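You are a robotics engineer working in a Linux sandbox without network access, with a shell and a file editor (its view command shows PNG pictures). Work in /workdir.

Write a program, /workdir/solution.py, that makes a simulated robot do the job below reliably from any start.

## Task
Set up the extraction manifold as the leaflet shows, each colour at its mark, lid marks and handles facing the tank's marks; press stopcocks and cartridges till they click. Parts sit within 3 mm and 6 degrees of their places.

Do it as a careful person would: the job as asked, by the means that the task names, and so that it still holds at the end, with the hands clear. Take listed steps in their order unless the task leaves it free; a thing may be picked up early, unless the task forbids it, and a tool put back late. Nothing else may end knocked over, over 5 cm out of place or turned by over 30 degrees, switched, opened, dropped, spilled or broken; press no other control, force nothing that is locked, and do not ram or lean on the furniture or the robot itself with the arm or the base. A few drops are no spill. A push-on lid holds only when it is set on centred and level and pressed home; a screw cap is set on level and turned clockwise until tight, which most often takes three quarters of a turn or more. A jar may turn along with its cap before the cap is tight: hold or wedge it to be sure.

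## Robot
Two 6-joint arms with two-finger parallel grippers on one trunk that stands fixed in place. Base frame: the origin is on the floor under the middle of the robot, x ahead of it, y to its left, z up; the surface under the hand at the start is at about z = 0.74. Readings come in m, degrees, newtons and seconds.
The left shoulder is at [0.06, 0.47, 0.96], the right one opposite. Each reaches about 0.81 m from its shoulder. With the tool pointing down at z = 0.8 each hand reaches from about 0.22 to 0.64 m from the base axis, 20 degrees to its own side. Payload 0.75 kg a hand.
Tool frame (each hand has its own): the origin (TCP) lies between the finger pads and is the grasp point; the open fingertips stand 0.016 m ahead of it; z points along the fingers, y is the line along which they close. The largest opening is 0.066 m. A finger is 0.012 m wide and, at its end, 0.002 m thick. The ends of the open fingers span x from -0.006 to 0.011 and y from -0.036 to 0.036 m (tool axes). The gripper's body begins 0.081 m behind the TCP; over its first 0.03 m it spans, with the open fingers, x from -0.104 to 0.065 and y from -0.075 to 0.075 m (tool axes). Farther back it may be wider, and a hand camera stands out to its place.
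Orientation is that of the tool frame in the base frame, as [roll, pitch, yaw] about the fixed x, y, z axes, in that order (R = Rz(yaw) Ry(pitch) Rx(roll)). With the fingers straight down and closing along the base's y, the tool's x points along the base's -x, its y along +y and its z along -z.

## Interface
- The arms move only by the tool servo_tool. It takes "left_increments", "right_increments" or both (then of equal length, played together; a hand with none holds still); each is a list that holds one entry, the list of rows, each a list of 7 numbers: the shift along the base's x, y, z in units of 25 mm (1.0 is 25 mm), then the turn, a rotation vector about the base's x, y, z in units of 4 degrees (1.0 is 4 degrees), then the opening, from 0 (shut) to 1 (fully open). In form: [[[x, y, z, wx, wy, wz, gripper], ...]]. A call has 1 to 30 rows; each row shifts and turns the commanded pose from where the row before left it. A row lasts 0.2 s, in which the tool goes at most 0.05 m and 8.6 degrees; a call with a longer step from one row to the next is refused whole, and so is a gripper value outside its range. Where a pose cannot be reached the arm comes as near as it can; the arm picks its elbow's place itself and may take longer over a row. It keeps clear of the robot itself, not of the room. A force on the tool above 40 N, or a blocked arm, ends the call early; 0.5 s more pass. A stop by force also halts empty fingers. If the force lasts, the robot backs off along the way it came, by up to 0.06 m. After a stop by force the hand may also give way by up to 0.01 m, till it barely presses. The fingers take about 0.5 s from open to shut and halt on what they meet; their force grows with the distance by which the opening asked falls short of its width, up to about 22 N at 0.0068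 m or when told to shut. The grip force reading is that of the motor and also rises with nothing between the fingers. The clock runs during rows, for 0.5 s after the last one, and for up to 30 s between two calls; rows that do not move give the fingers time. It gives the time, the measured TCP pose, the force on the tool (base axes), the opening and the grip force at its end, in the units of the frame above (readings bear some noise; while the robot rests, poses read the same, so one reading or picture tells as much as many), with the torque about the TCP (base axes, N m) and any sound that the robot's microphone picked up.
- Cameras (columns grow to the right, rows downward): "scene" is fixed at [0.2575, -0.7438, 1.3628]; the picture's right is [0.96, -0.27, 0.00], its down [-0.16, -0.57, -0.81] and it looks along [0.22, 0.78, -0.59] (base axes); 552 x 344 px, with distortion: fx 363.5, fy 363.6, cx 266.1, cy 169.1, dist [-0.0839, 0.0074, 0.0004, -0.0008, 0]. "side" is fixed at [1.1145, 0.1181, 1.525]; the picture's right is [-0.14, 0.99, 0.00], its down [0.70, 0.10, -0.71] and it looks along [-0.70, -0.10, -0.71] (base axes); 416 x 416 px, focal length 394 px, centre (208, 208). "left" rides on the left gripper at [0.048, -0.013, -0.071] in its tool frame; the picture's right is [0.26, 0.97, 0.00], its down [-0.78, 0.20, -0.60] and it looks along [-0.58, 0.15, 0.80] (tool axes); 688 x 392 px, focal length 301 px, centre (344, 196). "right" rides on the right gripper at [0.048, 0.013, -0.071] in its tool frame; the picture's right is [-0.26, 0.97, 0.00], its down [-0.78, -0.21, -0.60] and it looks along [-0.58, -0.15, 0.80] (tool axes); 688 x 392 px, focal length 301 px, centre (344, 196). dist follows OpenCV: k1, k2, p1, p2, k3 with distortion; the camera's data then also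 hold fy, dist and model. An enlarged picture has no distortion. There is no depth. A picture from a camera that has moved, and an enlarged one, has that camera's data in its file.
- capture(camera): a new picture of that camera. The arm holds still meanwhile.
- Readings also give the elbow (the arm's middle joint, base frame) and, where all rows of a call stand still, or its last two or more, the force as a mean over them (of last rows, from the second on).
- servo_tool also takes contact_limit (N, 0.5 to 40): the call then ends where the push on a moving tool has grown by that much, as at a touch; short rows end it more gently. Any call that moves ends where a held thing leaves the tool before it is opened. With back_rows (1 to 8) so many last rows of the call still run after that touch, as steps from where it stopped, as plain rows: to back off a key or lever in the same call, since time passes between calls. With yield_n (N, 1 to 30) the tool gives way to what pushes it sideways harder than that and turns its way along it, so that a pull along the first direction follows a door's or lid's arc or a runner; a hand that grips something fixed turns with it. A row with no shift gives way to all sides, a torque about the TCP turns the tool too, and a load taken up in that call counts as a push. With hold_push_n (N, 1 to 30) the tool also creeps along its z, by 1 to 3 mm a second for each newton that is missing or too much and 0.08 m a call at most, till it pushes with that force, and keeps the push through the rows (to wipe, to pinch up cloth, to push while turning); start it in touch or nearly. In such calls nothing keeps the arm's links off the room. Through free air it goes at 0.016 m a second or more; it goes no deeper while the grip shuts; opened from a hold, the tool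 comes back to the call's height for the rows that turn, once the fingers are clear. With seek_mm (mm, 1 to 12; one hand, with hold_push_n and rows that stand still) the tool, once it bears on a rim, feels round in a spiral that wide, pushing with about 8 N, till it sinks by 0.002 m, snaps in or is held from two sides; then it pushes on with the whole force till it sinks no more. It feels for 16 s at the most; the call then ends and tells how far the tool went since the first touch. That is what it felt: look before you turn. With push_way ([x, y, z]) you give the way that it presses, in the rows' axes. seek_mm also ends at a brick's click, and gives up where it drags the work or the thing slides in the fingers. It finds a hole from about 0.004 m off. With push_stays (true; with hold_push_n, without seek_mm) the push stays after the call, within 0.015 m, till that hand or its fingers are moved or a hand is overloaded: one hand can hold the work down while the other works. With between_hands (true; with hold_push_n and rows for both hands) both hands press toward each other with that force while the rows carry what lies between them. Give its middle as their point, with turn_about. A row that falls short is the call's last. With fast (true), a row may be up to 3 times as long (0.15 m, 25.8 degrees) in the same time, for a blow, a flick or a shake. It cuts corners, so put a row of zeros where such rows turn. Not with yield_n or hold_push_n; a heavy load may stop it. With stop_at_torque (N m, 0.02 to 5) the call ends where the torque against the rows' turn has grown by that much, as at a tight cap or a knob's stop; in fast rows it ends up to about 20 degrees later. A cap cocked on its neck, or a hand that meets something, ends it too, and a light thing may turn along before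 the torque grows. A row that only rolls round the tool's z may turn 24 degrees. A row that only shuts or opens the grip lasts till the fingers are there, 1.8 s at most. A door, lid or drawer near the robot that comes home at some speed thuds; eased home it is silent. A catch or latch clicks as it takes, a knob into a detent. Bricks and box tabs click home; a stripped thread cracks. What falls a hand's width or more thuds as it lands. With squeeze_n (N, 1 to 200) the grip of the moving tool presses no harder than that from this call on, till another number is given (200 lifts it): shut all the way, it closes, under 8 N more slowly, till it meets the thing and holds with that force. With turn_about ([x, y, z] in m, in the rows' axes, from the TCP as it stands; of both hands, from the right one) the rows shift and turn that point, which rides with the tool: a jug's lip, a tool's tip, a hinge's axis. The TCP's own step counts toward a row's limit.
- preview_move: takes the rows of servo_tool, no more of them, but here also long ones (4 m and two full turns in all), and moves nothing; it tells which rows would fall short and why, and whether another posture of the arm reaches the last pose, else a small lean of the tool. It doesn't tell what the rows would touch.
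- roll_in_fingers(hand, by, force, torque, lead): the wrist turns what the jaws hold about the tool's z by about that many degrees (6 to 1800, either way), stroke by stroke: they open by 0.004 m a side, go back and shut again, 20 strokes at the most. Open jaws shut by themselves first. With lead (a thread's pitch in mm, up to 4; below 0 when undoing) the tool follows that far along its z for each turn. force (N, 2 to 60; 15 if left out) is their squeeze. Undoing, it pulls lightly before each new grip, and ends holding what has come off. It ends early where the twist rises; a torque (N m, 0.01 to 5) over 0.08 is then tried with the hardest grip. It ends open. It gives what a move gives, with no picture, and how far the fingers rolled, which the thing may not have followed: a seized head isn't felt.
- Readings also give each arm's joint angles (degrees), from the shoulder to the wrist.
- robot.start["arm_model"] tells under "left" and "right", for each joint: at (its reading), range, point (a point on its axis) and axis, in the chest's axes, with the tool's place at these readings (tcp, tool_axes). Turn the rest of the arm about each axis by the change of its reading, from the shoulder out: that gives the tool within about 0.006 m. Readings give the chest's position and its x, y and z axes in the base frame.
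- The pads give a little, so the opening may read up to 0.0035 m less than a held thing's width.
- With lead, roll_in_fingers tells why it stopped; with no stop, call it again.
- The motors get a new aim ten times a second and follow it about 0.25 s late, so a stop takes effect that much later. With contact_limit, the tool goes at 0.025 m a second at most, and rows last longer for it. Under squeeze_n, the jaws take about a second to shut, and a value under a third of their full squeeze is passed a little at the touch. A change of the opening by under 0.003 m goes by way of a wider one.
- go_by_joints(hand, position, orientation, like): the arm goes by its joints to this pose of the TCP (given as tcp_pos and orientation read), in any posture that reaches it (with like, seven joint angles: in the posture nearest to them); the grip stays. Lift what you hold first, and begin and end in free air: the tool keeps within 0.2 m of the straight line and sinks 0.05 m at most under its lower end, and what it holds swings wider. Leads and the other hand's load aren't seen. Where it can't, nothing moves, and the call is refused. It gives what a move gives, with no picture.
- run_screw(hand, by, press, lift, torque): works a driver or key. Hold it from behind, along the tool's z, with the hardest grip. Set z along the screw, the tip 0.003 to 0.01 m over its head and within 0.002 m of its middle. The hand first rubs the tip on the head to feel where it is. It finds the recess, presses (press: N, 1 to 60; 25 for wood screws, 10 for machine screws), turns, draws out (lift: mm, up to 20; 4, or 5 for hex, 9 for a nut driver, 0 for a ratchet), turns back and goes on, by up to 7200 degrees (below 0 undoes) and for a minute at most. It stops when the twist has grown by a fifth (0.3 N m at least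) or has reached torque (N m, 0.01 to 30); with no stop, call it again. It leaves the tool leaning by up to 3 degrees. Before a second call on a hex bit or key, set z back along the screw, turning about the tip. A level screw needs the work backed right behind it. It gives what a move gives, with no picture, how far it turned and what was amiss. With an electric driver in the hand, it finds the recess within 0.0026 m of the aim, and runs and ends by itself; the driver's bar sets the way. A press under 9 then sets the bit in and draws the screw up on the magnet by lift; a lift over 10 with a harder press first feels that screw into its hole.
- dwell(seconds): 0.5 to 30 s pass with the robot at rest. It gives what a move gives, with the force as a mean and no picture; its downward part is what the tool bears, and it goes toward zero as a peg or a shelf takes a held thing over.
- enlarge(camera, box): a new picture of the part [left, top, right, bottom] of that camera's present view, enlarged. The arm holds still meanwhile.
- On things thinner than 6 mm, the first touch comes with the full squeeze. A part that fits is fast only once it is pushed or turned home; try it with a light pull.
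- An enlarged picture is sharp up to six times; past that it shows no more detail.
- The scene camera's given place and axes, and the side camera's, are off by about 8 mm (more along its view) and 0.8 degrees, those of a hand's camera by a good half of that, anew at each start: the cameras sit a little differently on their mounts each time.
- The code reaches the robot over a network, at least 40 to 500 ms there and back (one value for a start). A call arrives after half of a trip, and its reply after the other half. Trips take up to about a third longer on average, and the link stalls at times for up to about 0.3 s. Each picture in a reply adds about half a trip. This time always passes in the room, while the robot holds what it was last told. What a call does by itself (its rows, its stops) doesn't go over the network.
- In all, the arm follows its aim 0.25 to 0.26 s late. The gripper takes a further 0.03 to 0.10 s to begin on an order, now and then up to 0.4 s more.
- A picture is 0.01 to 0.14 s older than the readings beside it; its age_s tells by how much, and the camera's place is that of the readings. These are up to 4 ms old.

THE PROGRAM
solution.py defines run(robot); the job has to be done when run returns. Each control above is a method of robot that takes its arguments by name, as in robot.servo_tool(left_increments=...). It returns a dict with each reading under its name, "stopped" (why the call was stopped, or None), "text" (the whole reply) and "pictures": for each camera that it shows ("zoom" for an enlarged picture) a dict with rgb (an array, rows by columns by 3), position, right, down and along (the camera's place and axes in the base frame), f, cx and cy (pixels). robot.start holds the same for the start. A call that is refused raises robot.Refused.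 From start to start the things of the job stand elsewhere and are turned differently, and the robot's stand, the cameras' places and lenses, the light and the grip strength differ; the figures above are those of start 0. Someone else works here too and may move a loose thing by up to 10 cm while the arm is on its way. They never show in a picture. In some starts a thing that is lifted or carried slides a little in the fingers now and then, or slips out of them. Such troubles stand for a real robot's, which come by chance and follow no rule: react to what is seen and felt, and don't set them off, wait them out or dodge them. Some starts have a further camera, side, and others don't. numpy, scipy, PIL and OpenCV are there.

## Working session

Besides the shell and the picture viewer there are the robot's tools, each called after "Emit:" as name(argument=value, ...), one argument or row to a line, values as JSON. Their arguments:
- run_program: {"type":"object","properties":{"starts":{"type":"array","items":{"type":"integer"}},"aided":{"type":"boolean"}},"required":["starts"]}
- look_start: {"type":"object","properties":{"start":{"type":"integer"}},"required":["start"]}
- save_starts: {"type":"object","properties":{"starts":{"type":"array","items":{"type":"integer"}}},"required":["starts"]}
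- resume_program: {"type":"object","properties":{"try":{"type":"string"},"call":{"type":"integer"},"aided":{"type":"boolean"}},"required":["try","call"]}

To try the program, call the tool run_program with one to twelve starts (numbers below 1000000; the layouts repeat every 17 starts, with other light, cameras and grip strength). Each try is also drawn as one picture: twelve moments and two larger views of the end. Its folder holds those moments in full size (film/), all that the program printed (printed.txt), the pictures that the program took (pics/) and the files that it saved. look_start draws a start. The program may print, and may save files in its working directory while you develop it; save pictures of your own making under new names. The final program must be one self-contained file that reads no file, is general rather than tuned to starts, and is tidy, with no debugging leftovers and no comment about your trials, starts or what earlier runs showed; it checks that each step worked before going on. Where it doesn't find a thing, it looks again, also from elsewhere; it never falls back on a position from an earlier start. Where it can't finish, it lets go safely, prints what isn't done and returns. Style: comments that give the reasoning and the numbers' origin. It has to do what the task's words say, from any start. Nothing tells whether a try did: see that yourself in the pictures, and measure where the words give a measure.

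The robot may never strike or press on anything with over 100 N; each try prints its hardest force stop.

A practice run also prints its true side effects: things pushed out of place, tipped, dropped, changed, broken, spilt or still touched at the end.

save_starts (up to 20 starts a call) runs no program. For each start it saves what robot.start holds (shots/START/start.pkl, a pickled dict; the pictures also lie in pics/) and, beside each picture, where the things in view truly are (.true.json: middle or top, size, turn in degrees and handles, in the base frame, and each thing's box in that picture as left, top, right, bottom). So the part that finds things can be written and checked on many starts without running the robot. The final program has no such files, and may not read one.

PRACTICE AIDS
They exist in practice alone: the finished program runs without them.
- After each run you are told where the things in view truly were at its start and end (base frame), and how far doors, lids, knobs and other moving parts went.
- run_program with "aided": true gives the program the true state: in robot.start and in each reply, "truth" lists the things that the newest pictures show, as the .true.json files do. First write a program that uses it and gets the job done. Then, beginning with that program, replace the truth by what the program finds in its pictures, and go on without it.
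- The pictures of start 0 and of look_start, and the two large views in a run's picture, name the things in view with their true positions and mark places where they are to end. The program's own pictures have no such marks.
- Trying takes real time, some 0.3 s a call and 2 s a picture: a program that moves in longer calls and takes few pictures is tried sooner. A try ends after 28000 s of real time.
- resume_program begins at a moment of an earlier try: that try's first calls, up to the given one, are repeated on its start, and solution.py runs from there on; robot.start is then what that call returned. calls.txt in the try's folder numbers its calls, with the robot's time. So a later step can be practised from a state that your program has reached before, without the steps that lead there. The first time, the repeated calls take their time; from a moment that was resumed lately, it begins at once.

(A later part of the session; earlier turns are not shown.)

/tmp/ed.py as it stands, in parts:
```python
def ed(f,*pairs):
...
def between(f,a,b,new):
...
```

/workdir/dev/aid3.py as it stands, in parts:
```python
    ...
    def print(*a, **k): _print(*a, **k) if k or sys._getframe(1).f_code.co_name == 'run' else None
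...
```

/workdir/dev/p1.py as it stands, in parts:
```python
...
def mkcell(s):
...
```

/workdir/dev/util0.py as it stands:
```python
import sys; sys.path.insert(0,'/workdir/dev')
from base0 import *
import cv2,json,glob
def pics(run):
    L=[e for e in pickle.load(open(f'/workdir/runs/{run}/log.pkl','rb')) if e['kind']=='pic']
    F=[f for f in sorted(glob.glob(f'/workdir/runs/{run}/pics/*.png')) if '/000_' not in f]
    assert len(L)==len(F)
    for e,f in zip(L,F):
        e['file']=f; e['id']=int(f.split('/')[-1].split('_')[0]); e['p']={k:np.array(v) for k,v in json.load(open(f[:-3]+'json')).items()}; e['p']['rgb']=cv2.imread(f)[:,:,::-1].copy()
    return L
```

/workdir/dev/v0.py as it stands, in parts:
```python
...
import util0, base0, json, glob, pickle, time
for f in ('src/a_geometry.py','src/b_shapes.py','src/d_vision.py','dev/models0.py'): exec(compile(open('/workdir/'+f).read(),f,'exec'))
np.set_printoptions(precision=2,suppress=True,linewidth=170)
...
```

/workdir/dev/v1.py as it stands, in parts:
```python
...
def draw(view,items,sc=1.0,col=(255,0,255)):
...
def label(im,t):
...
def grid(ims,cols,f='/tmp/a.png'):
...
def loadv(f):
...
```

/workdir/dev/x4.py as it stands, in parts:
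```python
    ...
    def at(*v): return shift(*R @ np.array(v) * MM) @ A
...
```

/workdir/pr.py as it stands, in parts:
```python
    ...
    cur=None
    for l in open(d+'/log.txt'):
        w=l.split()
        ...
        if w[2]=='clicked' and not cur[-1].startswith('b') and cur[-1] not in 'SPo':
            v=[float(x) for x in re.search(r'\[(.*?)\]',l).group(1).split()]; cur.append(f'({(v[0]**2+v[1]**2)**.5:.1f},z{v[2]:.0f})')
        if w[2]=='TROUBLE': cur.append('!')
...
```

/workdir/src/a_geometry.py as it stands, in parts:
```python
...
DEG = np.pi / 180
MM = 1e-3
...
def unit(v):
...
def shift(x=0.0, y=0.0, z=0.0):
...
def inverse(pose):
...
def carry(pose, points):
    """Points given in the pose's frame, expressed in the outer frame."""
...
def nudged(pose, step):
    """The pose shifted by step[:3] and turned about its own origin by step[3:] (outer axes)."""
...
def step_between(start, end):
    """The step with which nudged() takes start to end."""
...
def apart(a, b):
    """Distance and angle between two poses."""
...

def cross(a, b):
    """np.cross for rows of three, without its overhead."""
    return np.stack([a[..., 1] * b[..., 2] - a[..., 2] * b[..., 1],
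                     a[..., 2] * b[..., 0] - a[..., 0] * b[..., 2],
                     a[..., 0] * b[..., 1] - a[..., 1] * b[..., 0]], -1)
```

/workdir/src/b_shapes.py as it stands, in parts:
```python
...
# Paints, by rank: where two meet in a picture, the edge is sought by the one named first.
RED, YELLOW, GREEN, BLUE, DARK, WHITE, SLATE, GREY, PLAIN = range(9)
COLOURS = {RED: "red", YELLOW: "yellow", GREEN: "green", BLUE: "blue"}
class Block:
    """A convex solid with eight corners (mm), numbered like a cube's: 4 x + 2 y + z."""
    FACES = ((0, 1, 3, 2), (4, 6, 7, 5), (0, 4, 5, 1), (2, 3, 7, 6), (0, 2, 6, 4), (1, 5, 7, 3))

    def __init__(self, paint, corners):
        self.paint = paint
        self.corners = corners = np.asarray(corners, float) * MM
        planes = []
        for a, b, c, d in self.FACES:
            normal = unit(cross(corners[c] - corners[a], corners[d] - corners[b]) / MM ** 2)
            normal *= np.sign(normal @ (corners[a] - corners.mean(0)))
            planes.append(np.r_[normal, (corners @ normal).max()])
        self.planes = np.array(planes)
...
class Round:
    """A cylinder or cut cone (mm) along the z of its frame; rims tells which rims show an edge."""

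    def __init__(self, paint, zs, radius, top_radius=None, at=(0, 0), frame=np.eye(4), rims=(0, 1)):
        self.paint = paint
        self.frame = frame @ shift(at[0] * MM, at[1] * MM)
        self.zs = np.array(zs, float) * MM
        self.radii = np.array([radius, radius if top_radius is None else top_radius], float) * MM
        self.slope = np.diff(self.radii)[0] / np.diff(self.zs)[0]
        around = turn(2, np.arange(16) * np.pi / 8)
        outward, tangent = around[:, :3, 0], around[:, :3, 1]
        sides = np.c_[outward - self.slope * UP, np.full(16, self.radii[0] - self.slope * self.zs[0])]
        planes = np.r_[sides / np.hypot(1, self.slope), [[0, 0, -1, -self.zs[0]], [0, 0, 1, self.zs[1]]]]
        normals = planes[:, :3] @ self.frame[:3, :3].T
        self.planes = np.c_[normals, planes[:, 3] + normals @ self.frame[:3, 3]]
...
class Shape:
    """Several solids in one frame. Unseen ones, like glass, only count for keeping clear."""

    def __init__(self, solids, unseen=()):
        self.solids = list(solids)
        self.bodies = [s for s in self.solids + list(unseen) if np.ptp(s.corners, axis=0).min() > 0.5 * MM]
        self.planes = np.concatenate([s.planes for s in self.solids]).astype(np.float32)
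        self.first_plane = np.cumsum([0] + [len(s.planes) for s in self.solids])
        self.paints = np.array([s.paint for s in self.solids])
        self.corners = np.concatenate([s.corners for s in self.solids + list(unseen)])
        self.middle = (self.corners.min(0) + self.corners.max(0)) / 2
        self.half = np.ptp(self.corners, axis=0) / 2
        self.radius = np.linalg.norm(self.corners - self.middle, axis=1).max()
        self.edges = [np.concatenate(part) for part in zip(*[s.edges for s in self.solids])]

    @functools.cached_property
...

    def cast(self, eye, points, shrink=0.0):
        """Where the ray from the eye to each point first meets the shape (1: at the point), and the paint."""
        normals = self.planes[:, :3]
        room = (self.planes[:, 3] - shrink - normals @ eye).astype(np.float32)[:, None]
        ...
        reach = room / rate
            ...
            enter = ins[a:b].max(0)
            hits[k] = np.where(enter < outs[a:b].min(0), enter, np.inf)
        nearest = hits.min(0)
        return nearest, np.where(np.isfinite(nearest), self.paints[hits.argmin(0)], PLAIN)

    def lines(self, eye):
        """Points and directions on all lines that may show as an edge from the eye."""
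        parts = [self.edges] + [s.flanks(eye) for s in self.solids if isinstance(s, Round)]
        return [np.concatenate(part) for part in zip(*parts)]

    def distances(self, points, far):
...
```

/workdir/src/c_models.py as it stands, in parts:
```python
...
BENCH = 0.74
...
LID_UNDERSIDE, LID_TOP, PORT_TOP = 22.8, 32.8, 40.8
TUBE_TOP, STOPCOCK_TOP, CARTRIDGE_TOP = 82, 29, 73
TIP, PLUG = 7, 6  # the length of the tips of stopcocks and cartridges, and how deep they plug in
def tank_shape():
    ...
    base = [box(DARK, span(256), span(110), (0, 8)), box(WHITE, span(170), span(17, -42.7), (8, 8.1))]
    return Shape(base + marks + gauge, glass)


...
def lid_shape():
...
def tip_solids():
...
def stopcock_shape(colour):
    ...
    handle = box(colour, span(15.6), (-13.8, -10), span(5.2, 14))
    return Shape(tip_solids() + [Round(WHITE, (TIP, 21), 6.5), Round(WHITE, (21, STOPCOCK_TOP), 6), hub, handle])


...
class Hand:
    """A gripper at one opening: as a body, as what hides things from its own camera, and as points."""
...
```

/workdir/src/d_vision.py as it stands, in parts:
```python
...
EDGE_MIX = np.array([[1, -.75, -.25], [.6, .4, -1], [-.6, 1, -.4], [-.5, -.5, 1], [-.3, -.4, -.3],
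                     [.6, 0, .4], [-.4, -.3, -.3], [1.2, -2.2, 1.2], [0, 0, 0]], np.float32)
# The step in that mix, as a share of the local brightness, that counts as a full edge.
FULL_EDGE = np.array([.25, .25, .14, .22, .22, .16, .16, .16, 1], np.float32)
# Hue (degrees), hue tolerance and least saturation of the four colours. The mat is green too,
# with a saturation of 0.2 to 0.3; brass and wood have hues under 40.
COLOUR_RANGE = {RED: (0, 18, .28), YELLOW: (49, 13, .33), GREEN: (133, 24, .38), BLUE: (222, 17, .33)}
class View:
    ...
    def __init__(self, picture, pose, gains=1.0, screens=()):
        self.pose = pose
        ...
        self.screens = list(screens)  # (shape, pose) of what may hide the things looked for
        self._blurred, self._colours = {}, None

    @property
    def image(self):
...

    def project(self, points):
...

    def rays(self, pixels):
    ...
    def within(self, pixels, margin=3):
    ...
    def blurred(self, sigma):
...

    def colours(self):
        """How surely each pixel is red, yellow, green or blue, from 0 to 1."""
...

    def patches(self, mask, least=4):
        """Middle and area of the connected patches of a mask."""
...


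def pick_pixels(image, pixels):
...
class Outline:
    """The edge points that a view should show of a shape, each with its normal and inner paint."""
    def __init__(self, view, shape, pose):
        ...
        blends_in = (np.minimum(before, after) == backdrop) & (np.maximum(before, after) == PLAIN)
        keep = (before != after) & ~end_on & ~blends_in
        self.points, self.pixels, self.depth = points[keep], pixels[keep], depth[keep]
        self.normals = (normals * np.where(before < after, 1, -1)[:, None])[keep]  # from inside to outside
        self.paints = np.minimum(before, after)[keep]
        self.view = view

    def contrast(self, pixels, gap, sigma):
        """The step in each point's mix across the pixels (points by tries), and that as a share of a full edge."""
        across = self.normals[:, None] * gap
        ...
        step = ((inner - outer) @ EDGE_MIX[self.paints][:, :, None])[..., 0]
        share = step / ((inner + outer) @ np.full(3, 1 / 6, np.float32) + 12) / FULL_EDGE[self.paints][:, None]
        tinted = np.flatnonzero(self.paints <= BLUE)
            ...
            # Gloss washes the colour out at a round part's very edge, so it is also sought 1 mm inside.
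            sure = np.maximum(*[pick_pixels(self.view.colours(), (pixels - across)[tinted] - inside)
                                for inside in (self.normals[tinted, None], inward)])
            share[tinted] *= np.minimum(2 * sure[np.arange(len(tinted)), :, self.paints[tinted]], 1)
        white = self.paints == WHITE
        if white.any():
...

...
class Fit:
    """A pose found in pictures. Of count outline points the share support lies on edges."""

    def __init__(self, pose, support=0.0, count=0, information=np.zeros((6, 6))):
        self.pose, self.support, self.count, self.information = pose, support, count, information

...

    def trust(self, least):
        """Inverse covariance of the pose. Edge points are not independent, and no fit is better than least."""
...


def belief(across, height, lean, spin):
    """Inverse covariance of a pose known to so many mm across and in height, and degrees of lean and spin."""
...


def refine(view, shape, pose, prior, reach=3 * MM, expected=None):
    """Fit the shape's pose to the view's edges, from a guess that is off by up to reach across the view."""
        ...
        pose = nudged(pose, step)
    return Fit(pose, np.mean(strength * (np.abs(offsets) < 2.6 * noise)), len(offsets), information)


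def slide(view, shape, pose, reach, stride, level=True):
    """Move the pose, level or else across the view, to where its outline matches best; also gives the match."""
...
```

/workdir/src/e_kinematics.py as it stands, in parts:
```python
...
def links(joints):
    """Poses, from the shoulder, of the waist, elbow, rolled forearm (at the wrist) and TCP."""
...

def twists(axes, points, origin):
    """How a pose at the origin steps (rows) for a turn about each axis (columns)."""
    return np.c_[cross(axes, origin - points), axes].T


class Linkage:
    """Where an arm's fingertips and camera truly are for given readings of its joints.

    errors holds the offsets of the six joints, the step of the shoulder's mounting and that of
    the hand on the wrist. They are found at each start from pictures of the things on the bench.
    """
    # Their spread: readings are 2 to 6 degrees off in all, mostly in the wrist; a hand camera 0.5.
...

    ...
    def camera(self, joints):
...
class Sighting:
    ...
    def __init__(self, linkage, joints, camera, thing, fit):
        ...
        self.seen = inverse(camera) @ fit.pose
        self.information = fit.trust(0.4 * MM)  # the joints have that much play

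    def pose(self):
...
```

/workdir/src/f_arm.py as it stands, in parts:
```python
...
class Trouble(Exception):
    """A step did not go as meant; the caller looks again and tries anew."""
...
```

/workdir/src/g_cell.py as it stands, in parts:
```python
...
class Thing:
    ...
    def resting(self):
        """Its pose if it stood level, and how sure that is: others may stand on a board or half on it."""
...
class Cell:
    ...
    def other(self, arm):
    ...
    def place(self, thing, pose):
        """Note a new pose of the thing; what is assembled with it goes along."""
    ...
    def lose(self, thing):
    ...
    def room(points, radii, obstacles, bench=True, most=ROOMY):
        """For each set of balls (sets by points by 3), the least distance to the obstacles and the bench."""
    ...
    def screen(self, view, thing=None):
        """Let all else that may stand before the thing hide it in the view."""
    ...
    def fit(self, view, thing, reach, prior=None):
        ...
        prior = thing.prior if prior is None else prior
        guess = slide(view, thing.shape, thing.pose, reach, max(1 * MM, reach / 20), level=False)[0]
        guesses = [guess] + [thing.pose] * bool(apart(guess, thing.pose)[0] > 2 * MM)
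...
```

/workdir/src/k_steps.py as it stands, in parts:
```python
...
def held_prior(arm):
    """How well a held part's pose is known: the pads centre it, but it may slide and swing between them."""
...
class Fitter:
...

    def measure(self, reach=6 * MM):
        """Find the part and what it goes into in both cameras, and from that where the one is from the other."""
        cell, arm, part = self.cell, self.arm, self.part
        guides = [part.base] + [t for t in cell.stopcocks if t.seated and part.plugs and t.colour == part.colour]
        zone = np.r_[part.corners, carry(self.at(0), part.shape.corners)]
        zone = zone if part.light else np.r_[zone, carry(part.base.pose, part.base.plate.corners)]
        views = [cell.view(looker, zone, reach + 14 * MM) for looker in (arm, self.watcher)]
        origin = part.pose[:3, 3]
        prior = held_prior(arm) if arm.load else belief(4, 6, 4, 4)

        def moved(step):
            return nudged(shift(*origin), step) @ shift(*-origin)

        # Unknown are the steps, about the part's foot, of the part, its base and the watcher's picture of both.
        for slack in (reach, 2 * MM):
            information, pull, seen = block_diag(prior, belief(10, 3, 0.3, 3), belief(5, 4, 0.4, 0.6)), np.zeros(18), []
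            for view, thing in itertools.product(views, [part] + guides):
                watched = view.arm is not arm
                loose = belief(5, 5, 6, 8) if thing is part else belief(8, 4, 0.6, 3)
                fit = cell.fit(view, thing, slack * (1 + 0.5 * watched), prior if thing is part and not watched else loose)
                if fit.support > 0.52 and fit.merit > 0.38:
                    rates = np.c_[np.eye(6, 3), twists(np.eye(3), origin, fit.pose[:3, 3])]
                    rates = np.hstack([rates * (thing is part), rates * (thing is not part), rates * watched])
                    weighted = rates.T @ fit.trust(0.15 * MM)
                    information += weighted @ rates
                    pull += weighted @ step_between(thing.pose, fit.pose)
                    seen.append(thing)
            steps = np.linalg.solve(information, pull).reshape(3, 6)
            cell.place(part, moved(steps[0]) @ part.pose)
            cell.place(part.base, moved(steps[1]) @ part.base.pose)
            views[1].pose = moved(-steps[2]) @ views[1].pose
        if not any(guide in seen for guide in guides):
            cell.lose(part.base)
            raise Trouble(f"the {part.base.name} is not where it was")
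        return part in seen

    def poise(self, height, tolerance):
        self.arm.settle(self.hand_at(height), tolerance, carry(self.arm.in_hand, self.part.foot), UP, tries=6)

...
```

View /tmp/a.png

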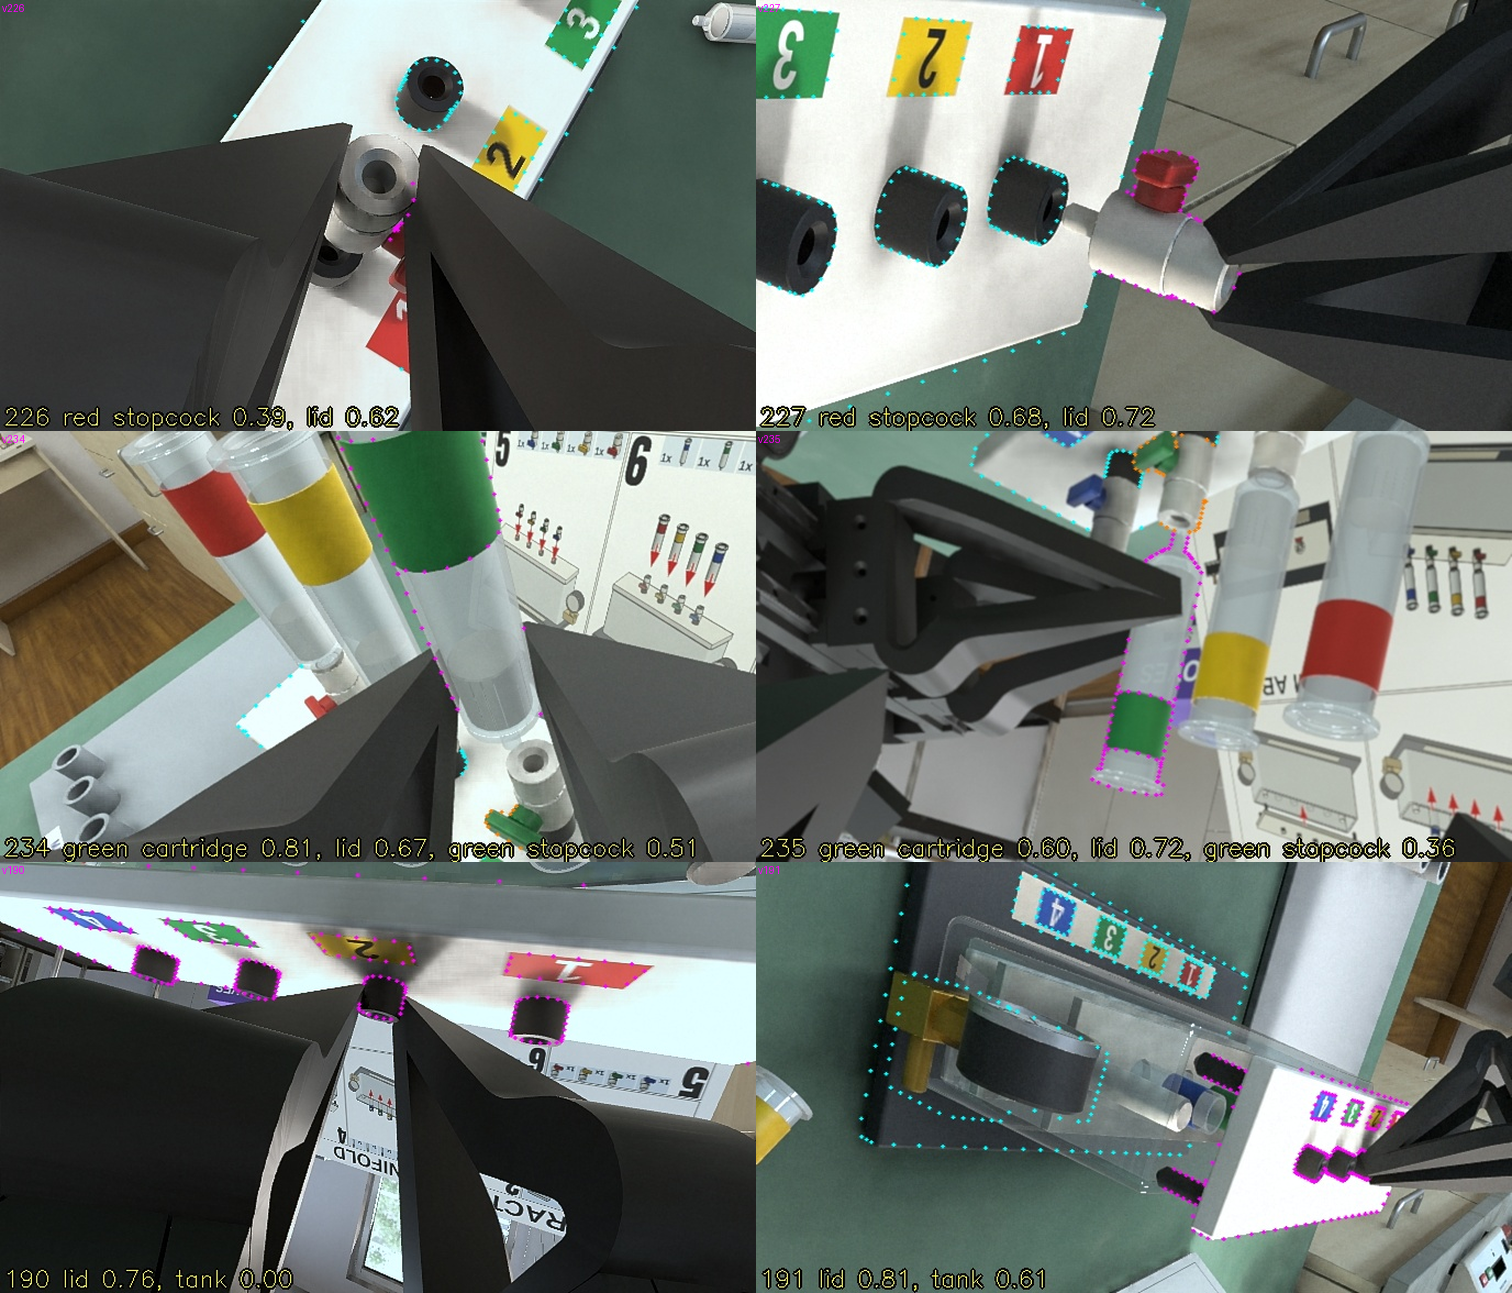

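```bash
cd /workdir/dev; cat p1.py | head -40; cat > w1.py <<'E'
from v1 import *
# rectified top views of the lid, pose from marks+ports only
S=lid_shape(); S2=Shape([s for s in S.solids[1:9]])
ims=[]
for f in ['017_start5/v227','017_start5/v226','017_start9/v155','017_start9/v145','017_start7/v151','017_start5/v234']:
    d,v=loadv(f'../runs/{f}.pkl'); F=[x for x in d['fits'] if x['name']=='lid'][-1]; v.pose=F['pose']; P=F['fit']
    xs=np.arange(-125,125,1/6)*MM; ys=np.arange(36,-36,-1/6)*MM
    for Q in (P,):
        pts=carry(Q,np.stack(np.broadcast_arrays(xs,ys[:,None],LID_TOP*MM),-1).reshape(-1,3)); px=v.project(pts)[0].reshape(len(ys),len(xs),2)
        im=(pick_pixels(v.image,px)*v.within(px,0)[...,None]).clip(0,255).astype(np.uint8)[...,::-1].copy()
        cv2.rectangle(im,(7*6,6*6),(243*6,66*6),(255,0,255),1); ims.append(label(cv2.resize(im,None,fx=.5,fy=.5,interpolation=cv2.INTER_AREA),f+str((carry(inverse(Q),v.pose[:3,3])/MM).round())))
grid(ims,2)
E
rm -f /tmp/a.png; python3 w1.py
```

```text
from v1 import *
class R: pass
def key(n):
    w=n.split(); return ' '.join(w[-2:]) if 'board' in n else (w[0]+' '+w[-1] if w[0] in CN else w[-1])
def gs(g):
    G=g.poses[0]; return f"({G[0,3]*1e3:.0f},z{G[2,3]*1e3:.0f} l{angle_between(G[:3,2],-UP)/DEG:.0f}{'^' if G[2,0]>.01 else ''})"
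def mkcell(s):
    r=R(); r.start=pickle.load(open(f'/workdir/shots/{s}/start.pkl','rb')); c=Cell(r); T={key(n):t for n,t in truth(s).items()}
    for t in c.large+c.small+[c.leaflet]:
        if t.name in T: t.pose=true_pose(T[t.name])
    return c
if __name__=='__main__':
  for s in map(int,sys.argv[1:]):
    t0=time.time(); c=mkcell(s); P=Planner(c); out=[]
    if s==5: c.tank.pose=shift(.649,.065,.74)@turn(2,-90*DEG)
    for p in [c.rack]+c.tubes+[c.lid]+c.stopcocks+c.cartridges:
        pl=P.plan(p); out.append(f"{p.name.split()[-1][:2]}:{pl.cost:.1f}"+(pl.arm.side[0].upper()+gs(pl.grasp)+(gs(pl.next_grasp) if pl.next_grasp else '') if pl.arm else ''))
        p.pose=p.base.pose@p.seat
    print(s,f'{time.time()-t0:.0f}s',' '.join(out),flush=True)
```

View /tmp/a.png

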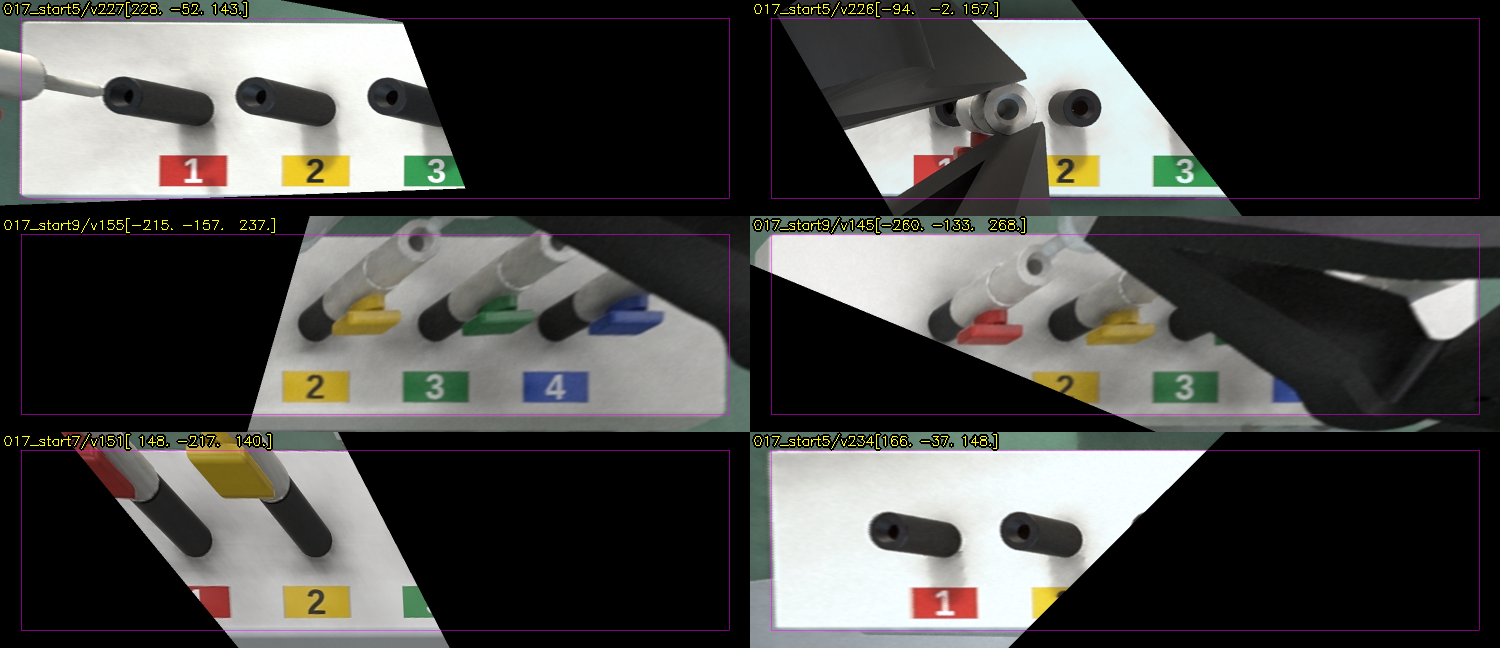

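```bash
cd /workdir; cp -r src /tmp/src017; cd dev; cat > w2.py <<'E'
# replay of two-camera measurements against the truth
from p1 import *
import re
def events(run):
    out=[]
    for d in sorted(glob.glob(f'/workdir/runs/{run}_start*')):
        vs=[]; part=None; n=0
        for l in open(d+'/log.txt'):
            w=l.split()
            if len(w)<3: continue
            if w[2]=='INSTALL': part=' '.join(w[3:]); n=0
            if re.fullmatch(r'v\d+',w[2]): vs.append(int(w[2][1:]))
            if w[2]=='grip' and len(w)>5: held=float(w[4])==0
            if w[2]=='vantage': held=True; first=True
            if w[2]=='MEASURE' and 'truly' in l:
                n+=1; g=[np.array(x.split(),float) for x in re.findall(r'\[(.*?)\]',l)]
                out.append(dict(d=d,v=max(vs[-2:]),part=part,held=held,first=first,old=g[0],truly=g[-1],n=n,call=w[1])); first=False
    return out
CELL=mkcell(0)
def setup(e):
    c=CELL; T={t.name:t for t in c.large+c.small}; part=T[e['part']]
    D=[loadv(f"{e['d']}/v{e['v']-k:03d}.pkl") for k in (1,0)]
    things=D[0][0]['fits'][0]['things']
    for t in T.values(): t.pose=things.get(t.name); t.lost=t.pose is None; t.seated=False
    for t in [c.rack,c.lid]+c.small:
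        t.seated=bool(t is not part and not t.lost and not t.base.lost and np.linalg.norm((t.base.pose@t.seat-t.pose)[:3,3])<.009)
    views={}
    for k,(d,v) in enumerate(D):
        a=getattr(c,d['side']); a.load=None; a.gap,H=d['hands'][0]; v.pose=d['fits'][0]['pose']
        a.linkage.base=H@inverse(links(a.joints)[3]@a.linkage.tips); a.linkage.lens=inverse(H)@v.pose
        if k==0 and e['held']: a.load=part; a.in_hand=inverse(H)@part.pose
        v.arm=a; v.joints=a.joints; v.hands=[(Hand.at(a.gap).screen,H),(Hand.at(d['hands'][1][0]).body,d['hands'][1][1])]; views[a]=v
    c.view=lambda a,*x,**k:views[a]
    F=Fitter.__new__(Fitter); F.cell=c; F.arm,F.watcher=views; F.part=part
    S=part.seats[:len(part.seats)//len(part.drops)]; F.seat=S[np.argmin([apart(part.base.pose@s,part.pose)[1] for s in S])]; F.drop=0
    return F,list(views.values())
def replay(e):
    F,V=setup(e); p=F.part
    try: ok=F.measure(15*MM if e['first'] else 6*MM if e['held'] else 8*MM)
    except Trouble: ok=None
    est=(carry(inverse(p.base.pose@p.seat),p.middle)-p.shape.middle)/MM
    return ok,est-e['truly'],F,V
def show(E,sc=.55):
    ims=[]
    for e in E:
        ok,err,F,V=replay(e); c=F.cell
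        for v in V:
            im=draw(v,[],sc)
            for t,col in zip([F.part,F.part.base]+[s for s in c.stopcocks if s.seated and F.part.plugs and s.colour==F.part.colour],[(255,0,255),(255,255,0),(0,128,255)]):
                for u in Outline(c.screen(v,t),t.shape,t.pose).pixels: cv2.circle(im,tuple((((u+.5)*sc-.5)*8).astype(int)),8,col,-1,cv2.LINE_AA,3)
            ims.append(label(im,f"{e['d'].split('start')[1]} v{e['v']} {ok} {err.round(1)}"))
    grid(ims,4 if sc<.6 else 2)
if __name__=='__main__':
    E=[e for e in events(sys.argv[1]) if e['n']<7]
    if ':' in sys.argv[-1]: show([e for e in events(sys.argv[1]) if f"{e['d'].split('start')[1]}:{e['v']}" in sys.argv[2:]],1 if len(sys.argv)<6 else .55); sys.exit()
    for kind in sys.argv[2:] or ('rack','tube','lid','stopcock','cartridge'):
      for held in (True,False):
        R=[(e,)+replay(e)[:2] for e in E if kind in e['part'] and e['held']==held and not e['first']]
        if not R: continue
        X=np.array([r[2] for r in R]); L=np.hypot(X[:,0],X[:,1])
        print(kind,held,len(R),'unseen',sum(not r[1] for r in R),'mean',X.mean(0),'rms',np.sqrt((X**2).mean(0)),'worst',[f"{R[k][0]['d'].split('start')[1]}:{R[k][0]['v']} {L[k]:.1f}" for k in np.argsort(-L)[:4]],flush=True)
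E
time OPENBLAS_NUM_THREADS=1 python3 w2.py 017
```

```text
rack True 43 unseen 0 mean [-0.34 -0.38 -0.61] rms [1.28 1.29 2.33] worst ['11:21 3.1', '11:19 3.0', '5:17 2.8', '16:20 2.7']
rack False 7 unseen 0 mean [ 0.04 -0.25 -0.75] rms [1.5  0.8  2.74] worst ['16:26 2.9', '13:24 2.7', '0:24 1.1', '11:27 1.1']
tube True 41 unseen 0 mean [-0.02  0.31  0.42] rms [0.6  0.65 0.65] worst ['5:149 2.4', '5:165 1.9', '5:141 1.3', '11:49 1.3']
tube False 40 unseen 5 mean [-0.06  0.11  0.35] rms [0.88 0.65 0.82] worst ['7:74 3.1', '13:97 2.4', '9:46 2.3', '11:59 1.6']
lid True 30 unseen 0 mean [ 0.04 -0.09 -0.73] rms [1.52 2.23 2.47] worst ['8:145 5.0', '8:153 3.9', '7:88 3.8', '7:84 3.7']
stopcock True 25 unseen 0 mean [-0.16  0.14 -0.02] rms [0.96 0.53 0.56] worst ['5:231 2.8', '5:229 2.3', '5:227 2.0', '8:210 1.6']
stopcock False 19 unseen 0 mean [ 0.11 -0.11  0.07] rms [0.56 0.73 0.43] worst ['7:167 2.3', '8:212 1.2', '5:279 1.2', '8:234 1.1']
cartridge True 29 unseen 0 mean [-0.03 -0.81 -0.28] rms [1.56 1.42 1.91] worst ['11:213 6.8', '7:189 3.3', '7:232 3.3', '9:159 3.1']
cartridge False 5 unseen 0 mean [-0.15 -0.39 -0.19] rms [0.5  1.22 0.54] worst ['11:215 1.7', '8:242 1.5', '7:191 1.2', '9:149 1.1']
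real	1m38.255s
user	1m37.648s
sys	0m0.416s
```

```bash
cd /workdir/dev; cat > /tmp/e.py <<'E'
from ed import *
ed('b_shapes.py','''    """A cylinder or cut cone (mm) along the z of its frame; rims tells which rims show an edge."""

    def __init__(self, paint, zs, radius, top_radius=None, at=(0, 0), frame=np.eye(4), rims=(0, 1)):
        self.paint = paint
''','''    """A cylinder or cut cone (mm) along the z of its frame; rims tells which rims show an edge.
    A sunk one lies in a hollow, and shows through that much of the solids round it."""

    def __init__(self, paint, zs, radius, top_radius=None, at=(0, 0), frame=np.eye(4), rims=(0, 1), sunk=0):
        self.paint, self.sunk = paint, sunk * MM
''','''(0, 2, 6, 4), (1, 5, 7, 3))
''','''(0, 2, 6, 4), (1, 5, 7, 3))
    sunk = 0
''','''        self.edges = [np.concatenate(part) for part in zip(*[s.edges for s in self.solids])]
''','''        self.edges = [np.concatenate(part) for part in zip(*[s.edges for s in self.solids if not s.sunk])]
''','''            hits[k] = np.where(enter < outs[a:b].min(0), enter, np.inf)
''','''            hits[k] = np.where(enter < outs[a:b].min(0), enter, np.inf)
            if self.solids[k].sunk:
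                hits[k] -= self.solids[k].sunk / np.linalg.norm(points - eye, axis=1)
''','''isinstance(s, Round)]
''','''isinstance(s, Round)]
        parts += [(s.edges[0] + s.sunk * unit(eye - s.edges[0]), s.edges[1]) for s in self.solids if s.sunk]
''')
ed('c_models.py','''    return Shape(tip_solids() + [Round(WHITE, (TIP, 21), 6.5), Round(WHITE, (21, STOPCOCK_TOP), 6), hub, handle])''',
'''    socket = Round(SLATE, (27.45, 27.5), 2.6, rims=(1,), sunk=3)
    return Shape(tip_solids() + [Round(WHITE, (TIP, 21), 6.5), Round(WHITE, (21, STOPCOCK_TOP), 6), socket, hub, handle])''')
ed('b_shapes.py','RED, YELLOW, GREEN, BLUE, DARK, WHITE, SLATE, GREY, PLAIN','RED, YELLOW, GREEN, BLUE, DARK, SLATE, WHITE, GREY, PLAIN')
ed('d_vision.py','[.6, 0, .4], [-.4, -.3, -.3], [1.2','[-.4, -.3, -.3], [.6, 0, .4], [1.2',
'''# Hue (degrees)''','''# Brightness and two tints: where a white part may be the lighter or the darker, a step in any is an edge.
ANY_MIX = np.array([[.33, .33, .33], [-.75, 1.5, -.75], [-1.2, 0, 1.2]], np.float32).T
# Hue (degrees)''',
'''        keep = (before != after) & ~end_on & ~blends_in
''','''        # Off the bench a small part is shaded by the fingers, and behind it may be the lid, the leaflet or the room.
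        raised = shape.radius < 50 * MM and pose[2, 3] > BENCH + 30 * MM
        either_way = (np.minimum(before, after) == WHITE) & (backdrop != DARK) & raised
        keep = (before != after) & ~end_on & (either_way | ~blends_in)
        self.either_way = either_way[keep]
''',
'''        share = step / (''','''        step[self.either_way] = np.linalg.norm((inner - outer)[self.either_way] @ ANY_MIX, axis=-1)
        share = step / (''',
'''            sure = np.maximum(*[pick_pixels(self.view.colours(), (pixels - across)[tinted] - inside)
                                for inside in (self.normals[tinted, None], inward)])
            share[tinted] *= np.minimum(2 * sure[np.arange(len(tinted)), :, self.paints[tinted]], 1)
''','''            sure = np.maximum(*[pick_pixels(self.view.colours(self.veiled), (pixels - across)[tinted] - inside)
                                for inside in (self.normals[tinted, None], inward)])
            share[tinted] *= np.minimum(2 * sure[np.arange(len(tinted)), :, self.paints[tinted]], 1)
''',
'''        self.view = view

''','''        self.view = view
        self.veiled = any(screen.encloses(carry(inverse(at) @ pose, shape.middle)) for screen, at in view.screens)

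''',
'''self._blurred, self._colours = {}, None''','''self._blurred, self._colours = {}, {}''')
between('d_vision.py','    def colours(self):','    def patches','''    def colours(self, veiled=False):
        """How surely each pixel is red, yellow, green or blue, from 0 to 1. Behind glass they are half as strong."""
        if veiled not in self._colours:
            hue, saturation, value = cv2.split(cv2.cvtColor(self.blurred(0.8), cv2.COLOR_RGB2HSV))
            saturation = saturation * value / (value + 6) * (2 if veiled else 1)
            self._colours[veiled] = np.dstack([
                np.clip((width + 8 * veiled - np.abs((hue - middle + 180) % 360 - 180)) / 6 + 0.5, 0, 1)
                * np.clip((saturation - least) / 0.1 + 0.5, 0, 1) * (value > 30)
                for middle, width, least in COLOUR_RANGE.values()]).astype(np.float32)
        return self._colours[veiled]

''')
ed('b_shapes.py','''    def cast(self, eye''','''    def encloses(self, point):
        return self.glazed and (np.abs(point - self.middle) < self.half - 20 * MM).all()

    def cast(self, eye''','''unseen=()):
        self.solids = list(solids)''','''unseen=(), glazed=False):
        self.solids, self.glazed = list(solids), glazed''')
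ed('c_models.py','marks + gauge, glass)','marks + gauge, glass, glazed=True)')
between('d_vision.py','    def __init__(self, pose, support','    @property','''    def __init__(self, pose, outline=None, support=0.0, information=np.zeros((6, 6)), pull=np.zeros(6)):
        """information and pull: the normal equations of the edges alone, for a step from that pose."""
        self.pose, self.outline, self.support, self.information, self.pull = pose, outline, support, information, pull
        self.count = len(outline.points) if outline else 0

''')
between('d_vision.py','    def trust(','def belief','''    def verdict(self, least):
        """The step from the pose that the edges alone ask for, and its inverse covariance.

        Edge points are not independent, and the models' sizes are a percent off. So no fit is better than
        least across the view, and none tells distance or foreshortening well.
        """
        points, eye = self.outline.points, self.outline.view.pose[:3, 3]
        middle, size = points.mean(0), np.linalg.norm(points.std(0))
        along = np.outer(*[unit(middle - eye)] * 2)
        floor = block_diag(least ** 2 * np.eye(3) + np.outer(*[0.012 * (middle - eye)] * 2),
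                           (0.2 * MM / size) ** 2 * along + (0.7 * DEG + 0.5 * MM / size) ** 2 * (np.eye(3) - along))
        rates = step_rates(middle, self.pose[:3, 3])
        spread = np.linalg.inv(self.information + belief(50, 50, 20, 20))
        return spread @ self.pull, np.linalg.inv(6 * spread + rates @ floor @ rates.T)


''')
ed('d_vision.py','''    return Fit(pose, np.mean(strength * (np.abs(offsets) < 2.6 * noise)), len(offsets), information)''',
'''    support = np.mean(strength * (np.abs(offsets) < 2.6 * noise))
    return Fit(pose, outline, support, information, prior @ step - pull)''')
between('e_kinematics.py','def twists(','class Linkage','')
ed('a_geometry.py','''def cross(a, b):''','''def twists(axes, points, origin):
    """How a pose at the origin steps (rows) for a turn about each axis (columns)."""
    return np.c_[cross(axes, origin - points), axes].T


def step_rates(pivot, origin):
    """Turns the step of a pose at the pivot into that of one at the origin that goes along with it."""
    return np.c_[np.eye(6, 3), twists(np.eye(3), pivot, origin)]


def cross(a, b):''')
ed('e_kinematics.py','fit.trust(0.4 * MM)','fit.verdict(0.4 * MM)[1]')
between('k_steps.py','    def measure(','    def poise','''    def measure(self, reach=6 * MM):
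        """Find the part and what it goes into in both cameras, and from that where the one is from the other."""
        cell, arm, part = self.cell, self.arm, self.part
        guides = [part.base] + [t for t in cell.stopcocks if t.seated and part.plugs and t.colour == part.colour]
        zone = np.r_[part.corners, carry(self.at(0), part.shape.corners)]
        zone = zone if part.light else np.r_[zone, carry(part.base.pose, part.base.plate.corners)]
        views = [cell.view(looker, zone, reach + 14 * MM) for looker in (arm, self.watcher)]
        origin, thought = shift(*part.pose[:3, 3]), [part.pose, cell.tank.resting()[0], views[1].pose]
        priors = [held_prior(arm) if arm.load else belief(4, 6, 4, 4), belief(10, 2, 0.3, 3), belief(4, 2, 0.3, 0.6)]

        def moved(step):
            return nudged(origin, step) @ inverse(origin)

        # Unknown are the steps, about the part's foot, of the part, of the manifold and of the watcher's camera.
        for slack, loose in ((reach, belief(6, 4, 4, 5)), (2 * MM, belief(2, 2, 2, 3)), (0, belief(0.5, 0.5, 1, 1))):
            information, seen = block_diag(*priors), []
            pull = information @ np.concatenate([step_between(origin, first @ inverse(now.pose) @ origin)
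                                                 for first, now in zip(thought, (part, cell.tank, views[1]))])
            for view, thing in itertools.product(views, [part] + guides):
                watched = view.arm is not arm
                prior = loose + (belief(99, 99, 0.6, 3) if thing is not part else priors[0] * (not watched))
                fit = cell.fit(view, thing, slack * (1 + 0.5 * watched), prior)
                if fit.support > 0.52 and fit.merit > 0.38:
                    rates = np.kron([thing is part, thing is not part, -watched], step_rates(origin[:3, 3], fit.pose[:3, 3]))
                    step, trust = fit.verdict(0.15 * MM)
                    information += rates.T @ trust @ rates
                    pull += rates.T @ trust @ (step_between(thing.pose, fit.pose) + step)
                    seen.append(thing)
            steps = np.linalg.solve(information, pull).reshape(3, 6)
            cell.place(part, moved(steps[0]) @ part.pose)
            cell.place(part.base, moved(steps[1]) @ part.base.pose)
            views[1].pose = moved(steps[2]) @ views[1].pose
        if not any(guide in seen for guide in guides):
            cell.lose(part.base)
            raise Trouble(f"the {part.base.name} is not where it was")
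        return part in seen

''')
ed('g_cell.py','''        guess = slide(view''','''        if not reach:
            return refine(view, thing.shape, thing.pose, prior, 0.8 * MM)
        guess = slide(view''')
E
PYTHONPATH=. python3 /tmp/e.py; export OPENBLAS_NUM_THREADS=1; python3 w2.py 017 rack lid & python3 w2.py 017 tube stopcock cartridge; wait
```

```text
tube True 41 unseen 0 mean [-0.11  0.73  0.38] rms [0.69 1.07 0.64] worst ['5:165 2.7', '6:39 2.5', '5:157 2.4', '8:125 2.2']
rack True 43 unseen 0 mean [ 0.01  0.16 -1.18] rms [0.79 0.91 1.6 ] worst ['16:20 2.5', '11:21 2.4', '11:19 2.2', '7:20 1.9']
rack False 7 unseen 0 mean [ 0.12  0.07 -1.22] rms [1.01 0.57 1.42] worst ['9:22 2.0', '13:24 1.4', '11:27 1.2', '16:26 0.9']
tube False 40 unseen 0 mean [-0.16  0.19  0.33] rms [0.77 0.68 0.62] worst ['5:159 3.3', '5:167 2.6', '7:74 1.7', '11:59 1.4']
lid True 30 unseen 0 mean [ 0.58  0.25 -1.12] rms [1.17 0.79 1.35] worst ['5:179 2.9', '5:173 2.8', '5:181 2.6', '5:177 2.4']
stopcock True 25 unseen 0 mean [0.34 0.26 0.3 ] rms [0.7  0.62 0.57] worst ['5:246 2.1', '8:210 1.9', '5:277 1.6', '9:137 1.5']
stopcock False 19 unseen 0 mean [ 0.36 -0.01  0.23] rms [0.65 0.71 0.35] worst ['5:279 2.2', '8:212 1.4', '9:139 1.3', '11:160 1.3']
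cartridge True 29 unseen 1 mean [ 0.3  -0.8  -0.08] rms [1.6  1.11 1.64] worst ['9:159 7.3', '7:232 3.1', '11:244 2.3', '7:234 2.1']
cartridge False 5 unseen 0 mean [ 0.01 -0.27  0.23] rms [0.48 1.25 0.34] worst ['8:242 2.1', '11:215 1.4', '7:191 1.3', '9:149 0.8']
```

```bash
cd /workdir/dev; rm -f /tmp/a.png; python3 w2.py 017 5:227 5:246 5:279 11:235 11:244 7:232 5:165 6:39 5:179 8:242
```

```text
(no output)
```

View /tmp/a.png

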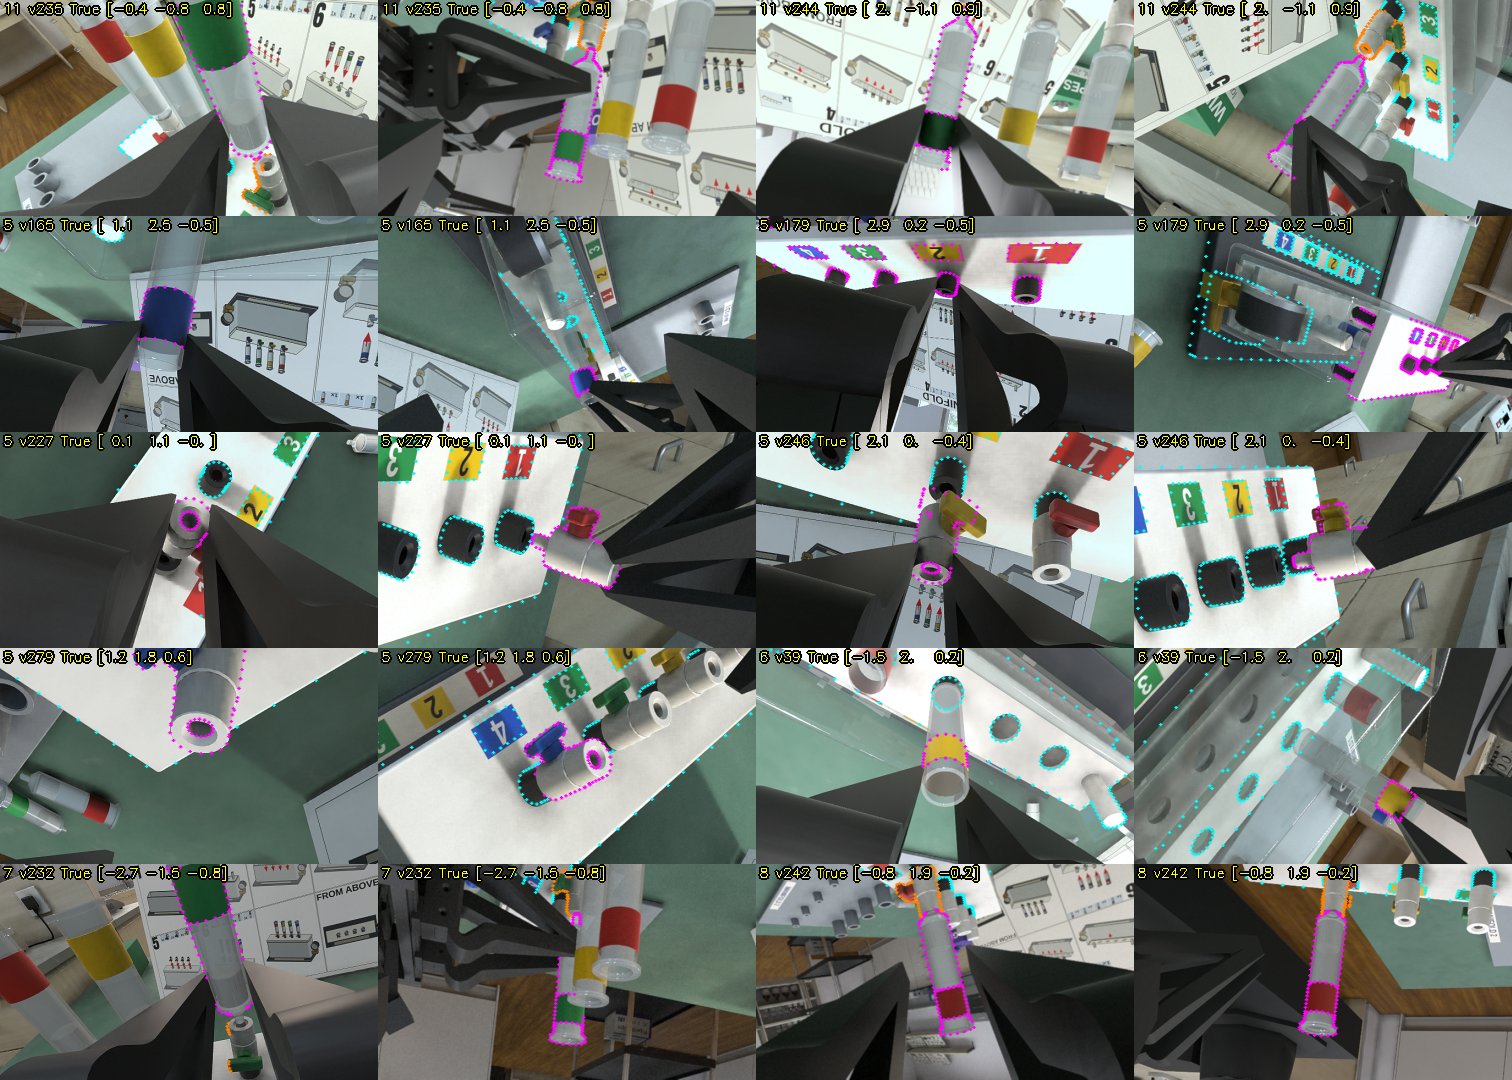

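```bash
cd /workdir/dev; cat > w3.py <<'E'
from v1 import *
ims=[]
for f in ['017_start9/v144','017_start11/v234','017_start5/v226','017_start5/v190','017_start7/v231','017_start6/v038']:
    d,v=loadv(f'../runs/{f}.pkl'); v.pose=d['fits'][0]['pose']; g,H=d['hands'][0]; v.screens=[(Hand.at(g).screen,H)]
    px=np.stack(np.meshgrid(np.arange(v.size[0]),np.arange(v.size[1])),-1).reshape(-1,2)
    m=np.isfinite(v.cast(v.pose[:3,3]+v.rays(px))[0]).reshape(v.size[::-1]).astype(np.uint8)
    im=(255*(draw(v,[])/255)**.6).astype(np.uint8); im[cv2.morphologyEx(m,cv2.MORPH_GRADIENT,np.ones((2,2)))>0]=255,0,255; ims.append(label(cv2.resize(im,None,fx=.75,fy=.75,interpolation=cv2.INTER_AREA),f'{f} {g/MM:.1f}'))
grid(ims,3)
E
rm -f /tmp/a.png; python3 w3.py
```

```text
(no output)
```

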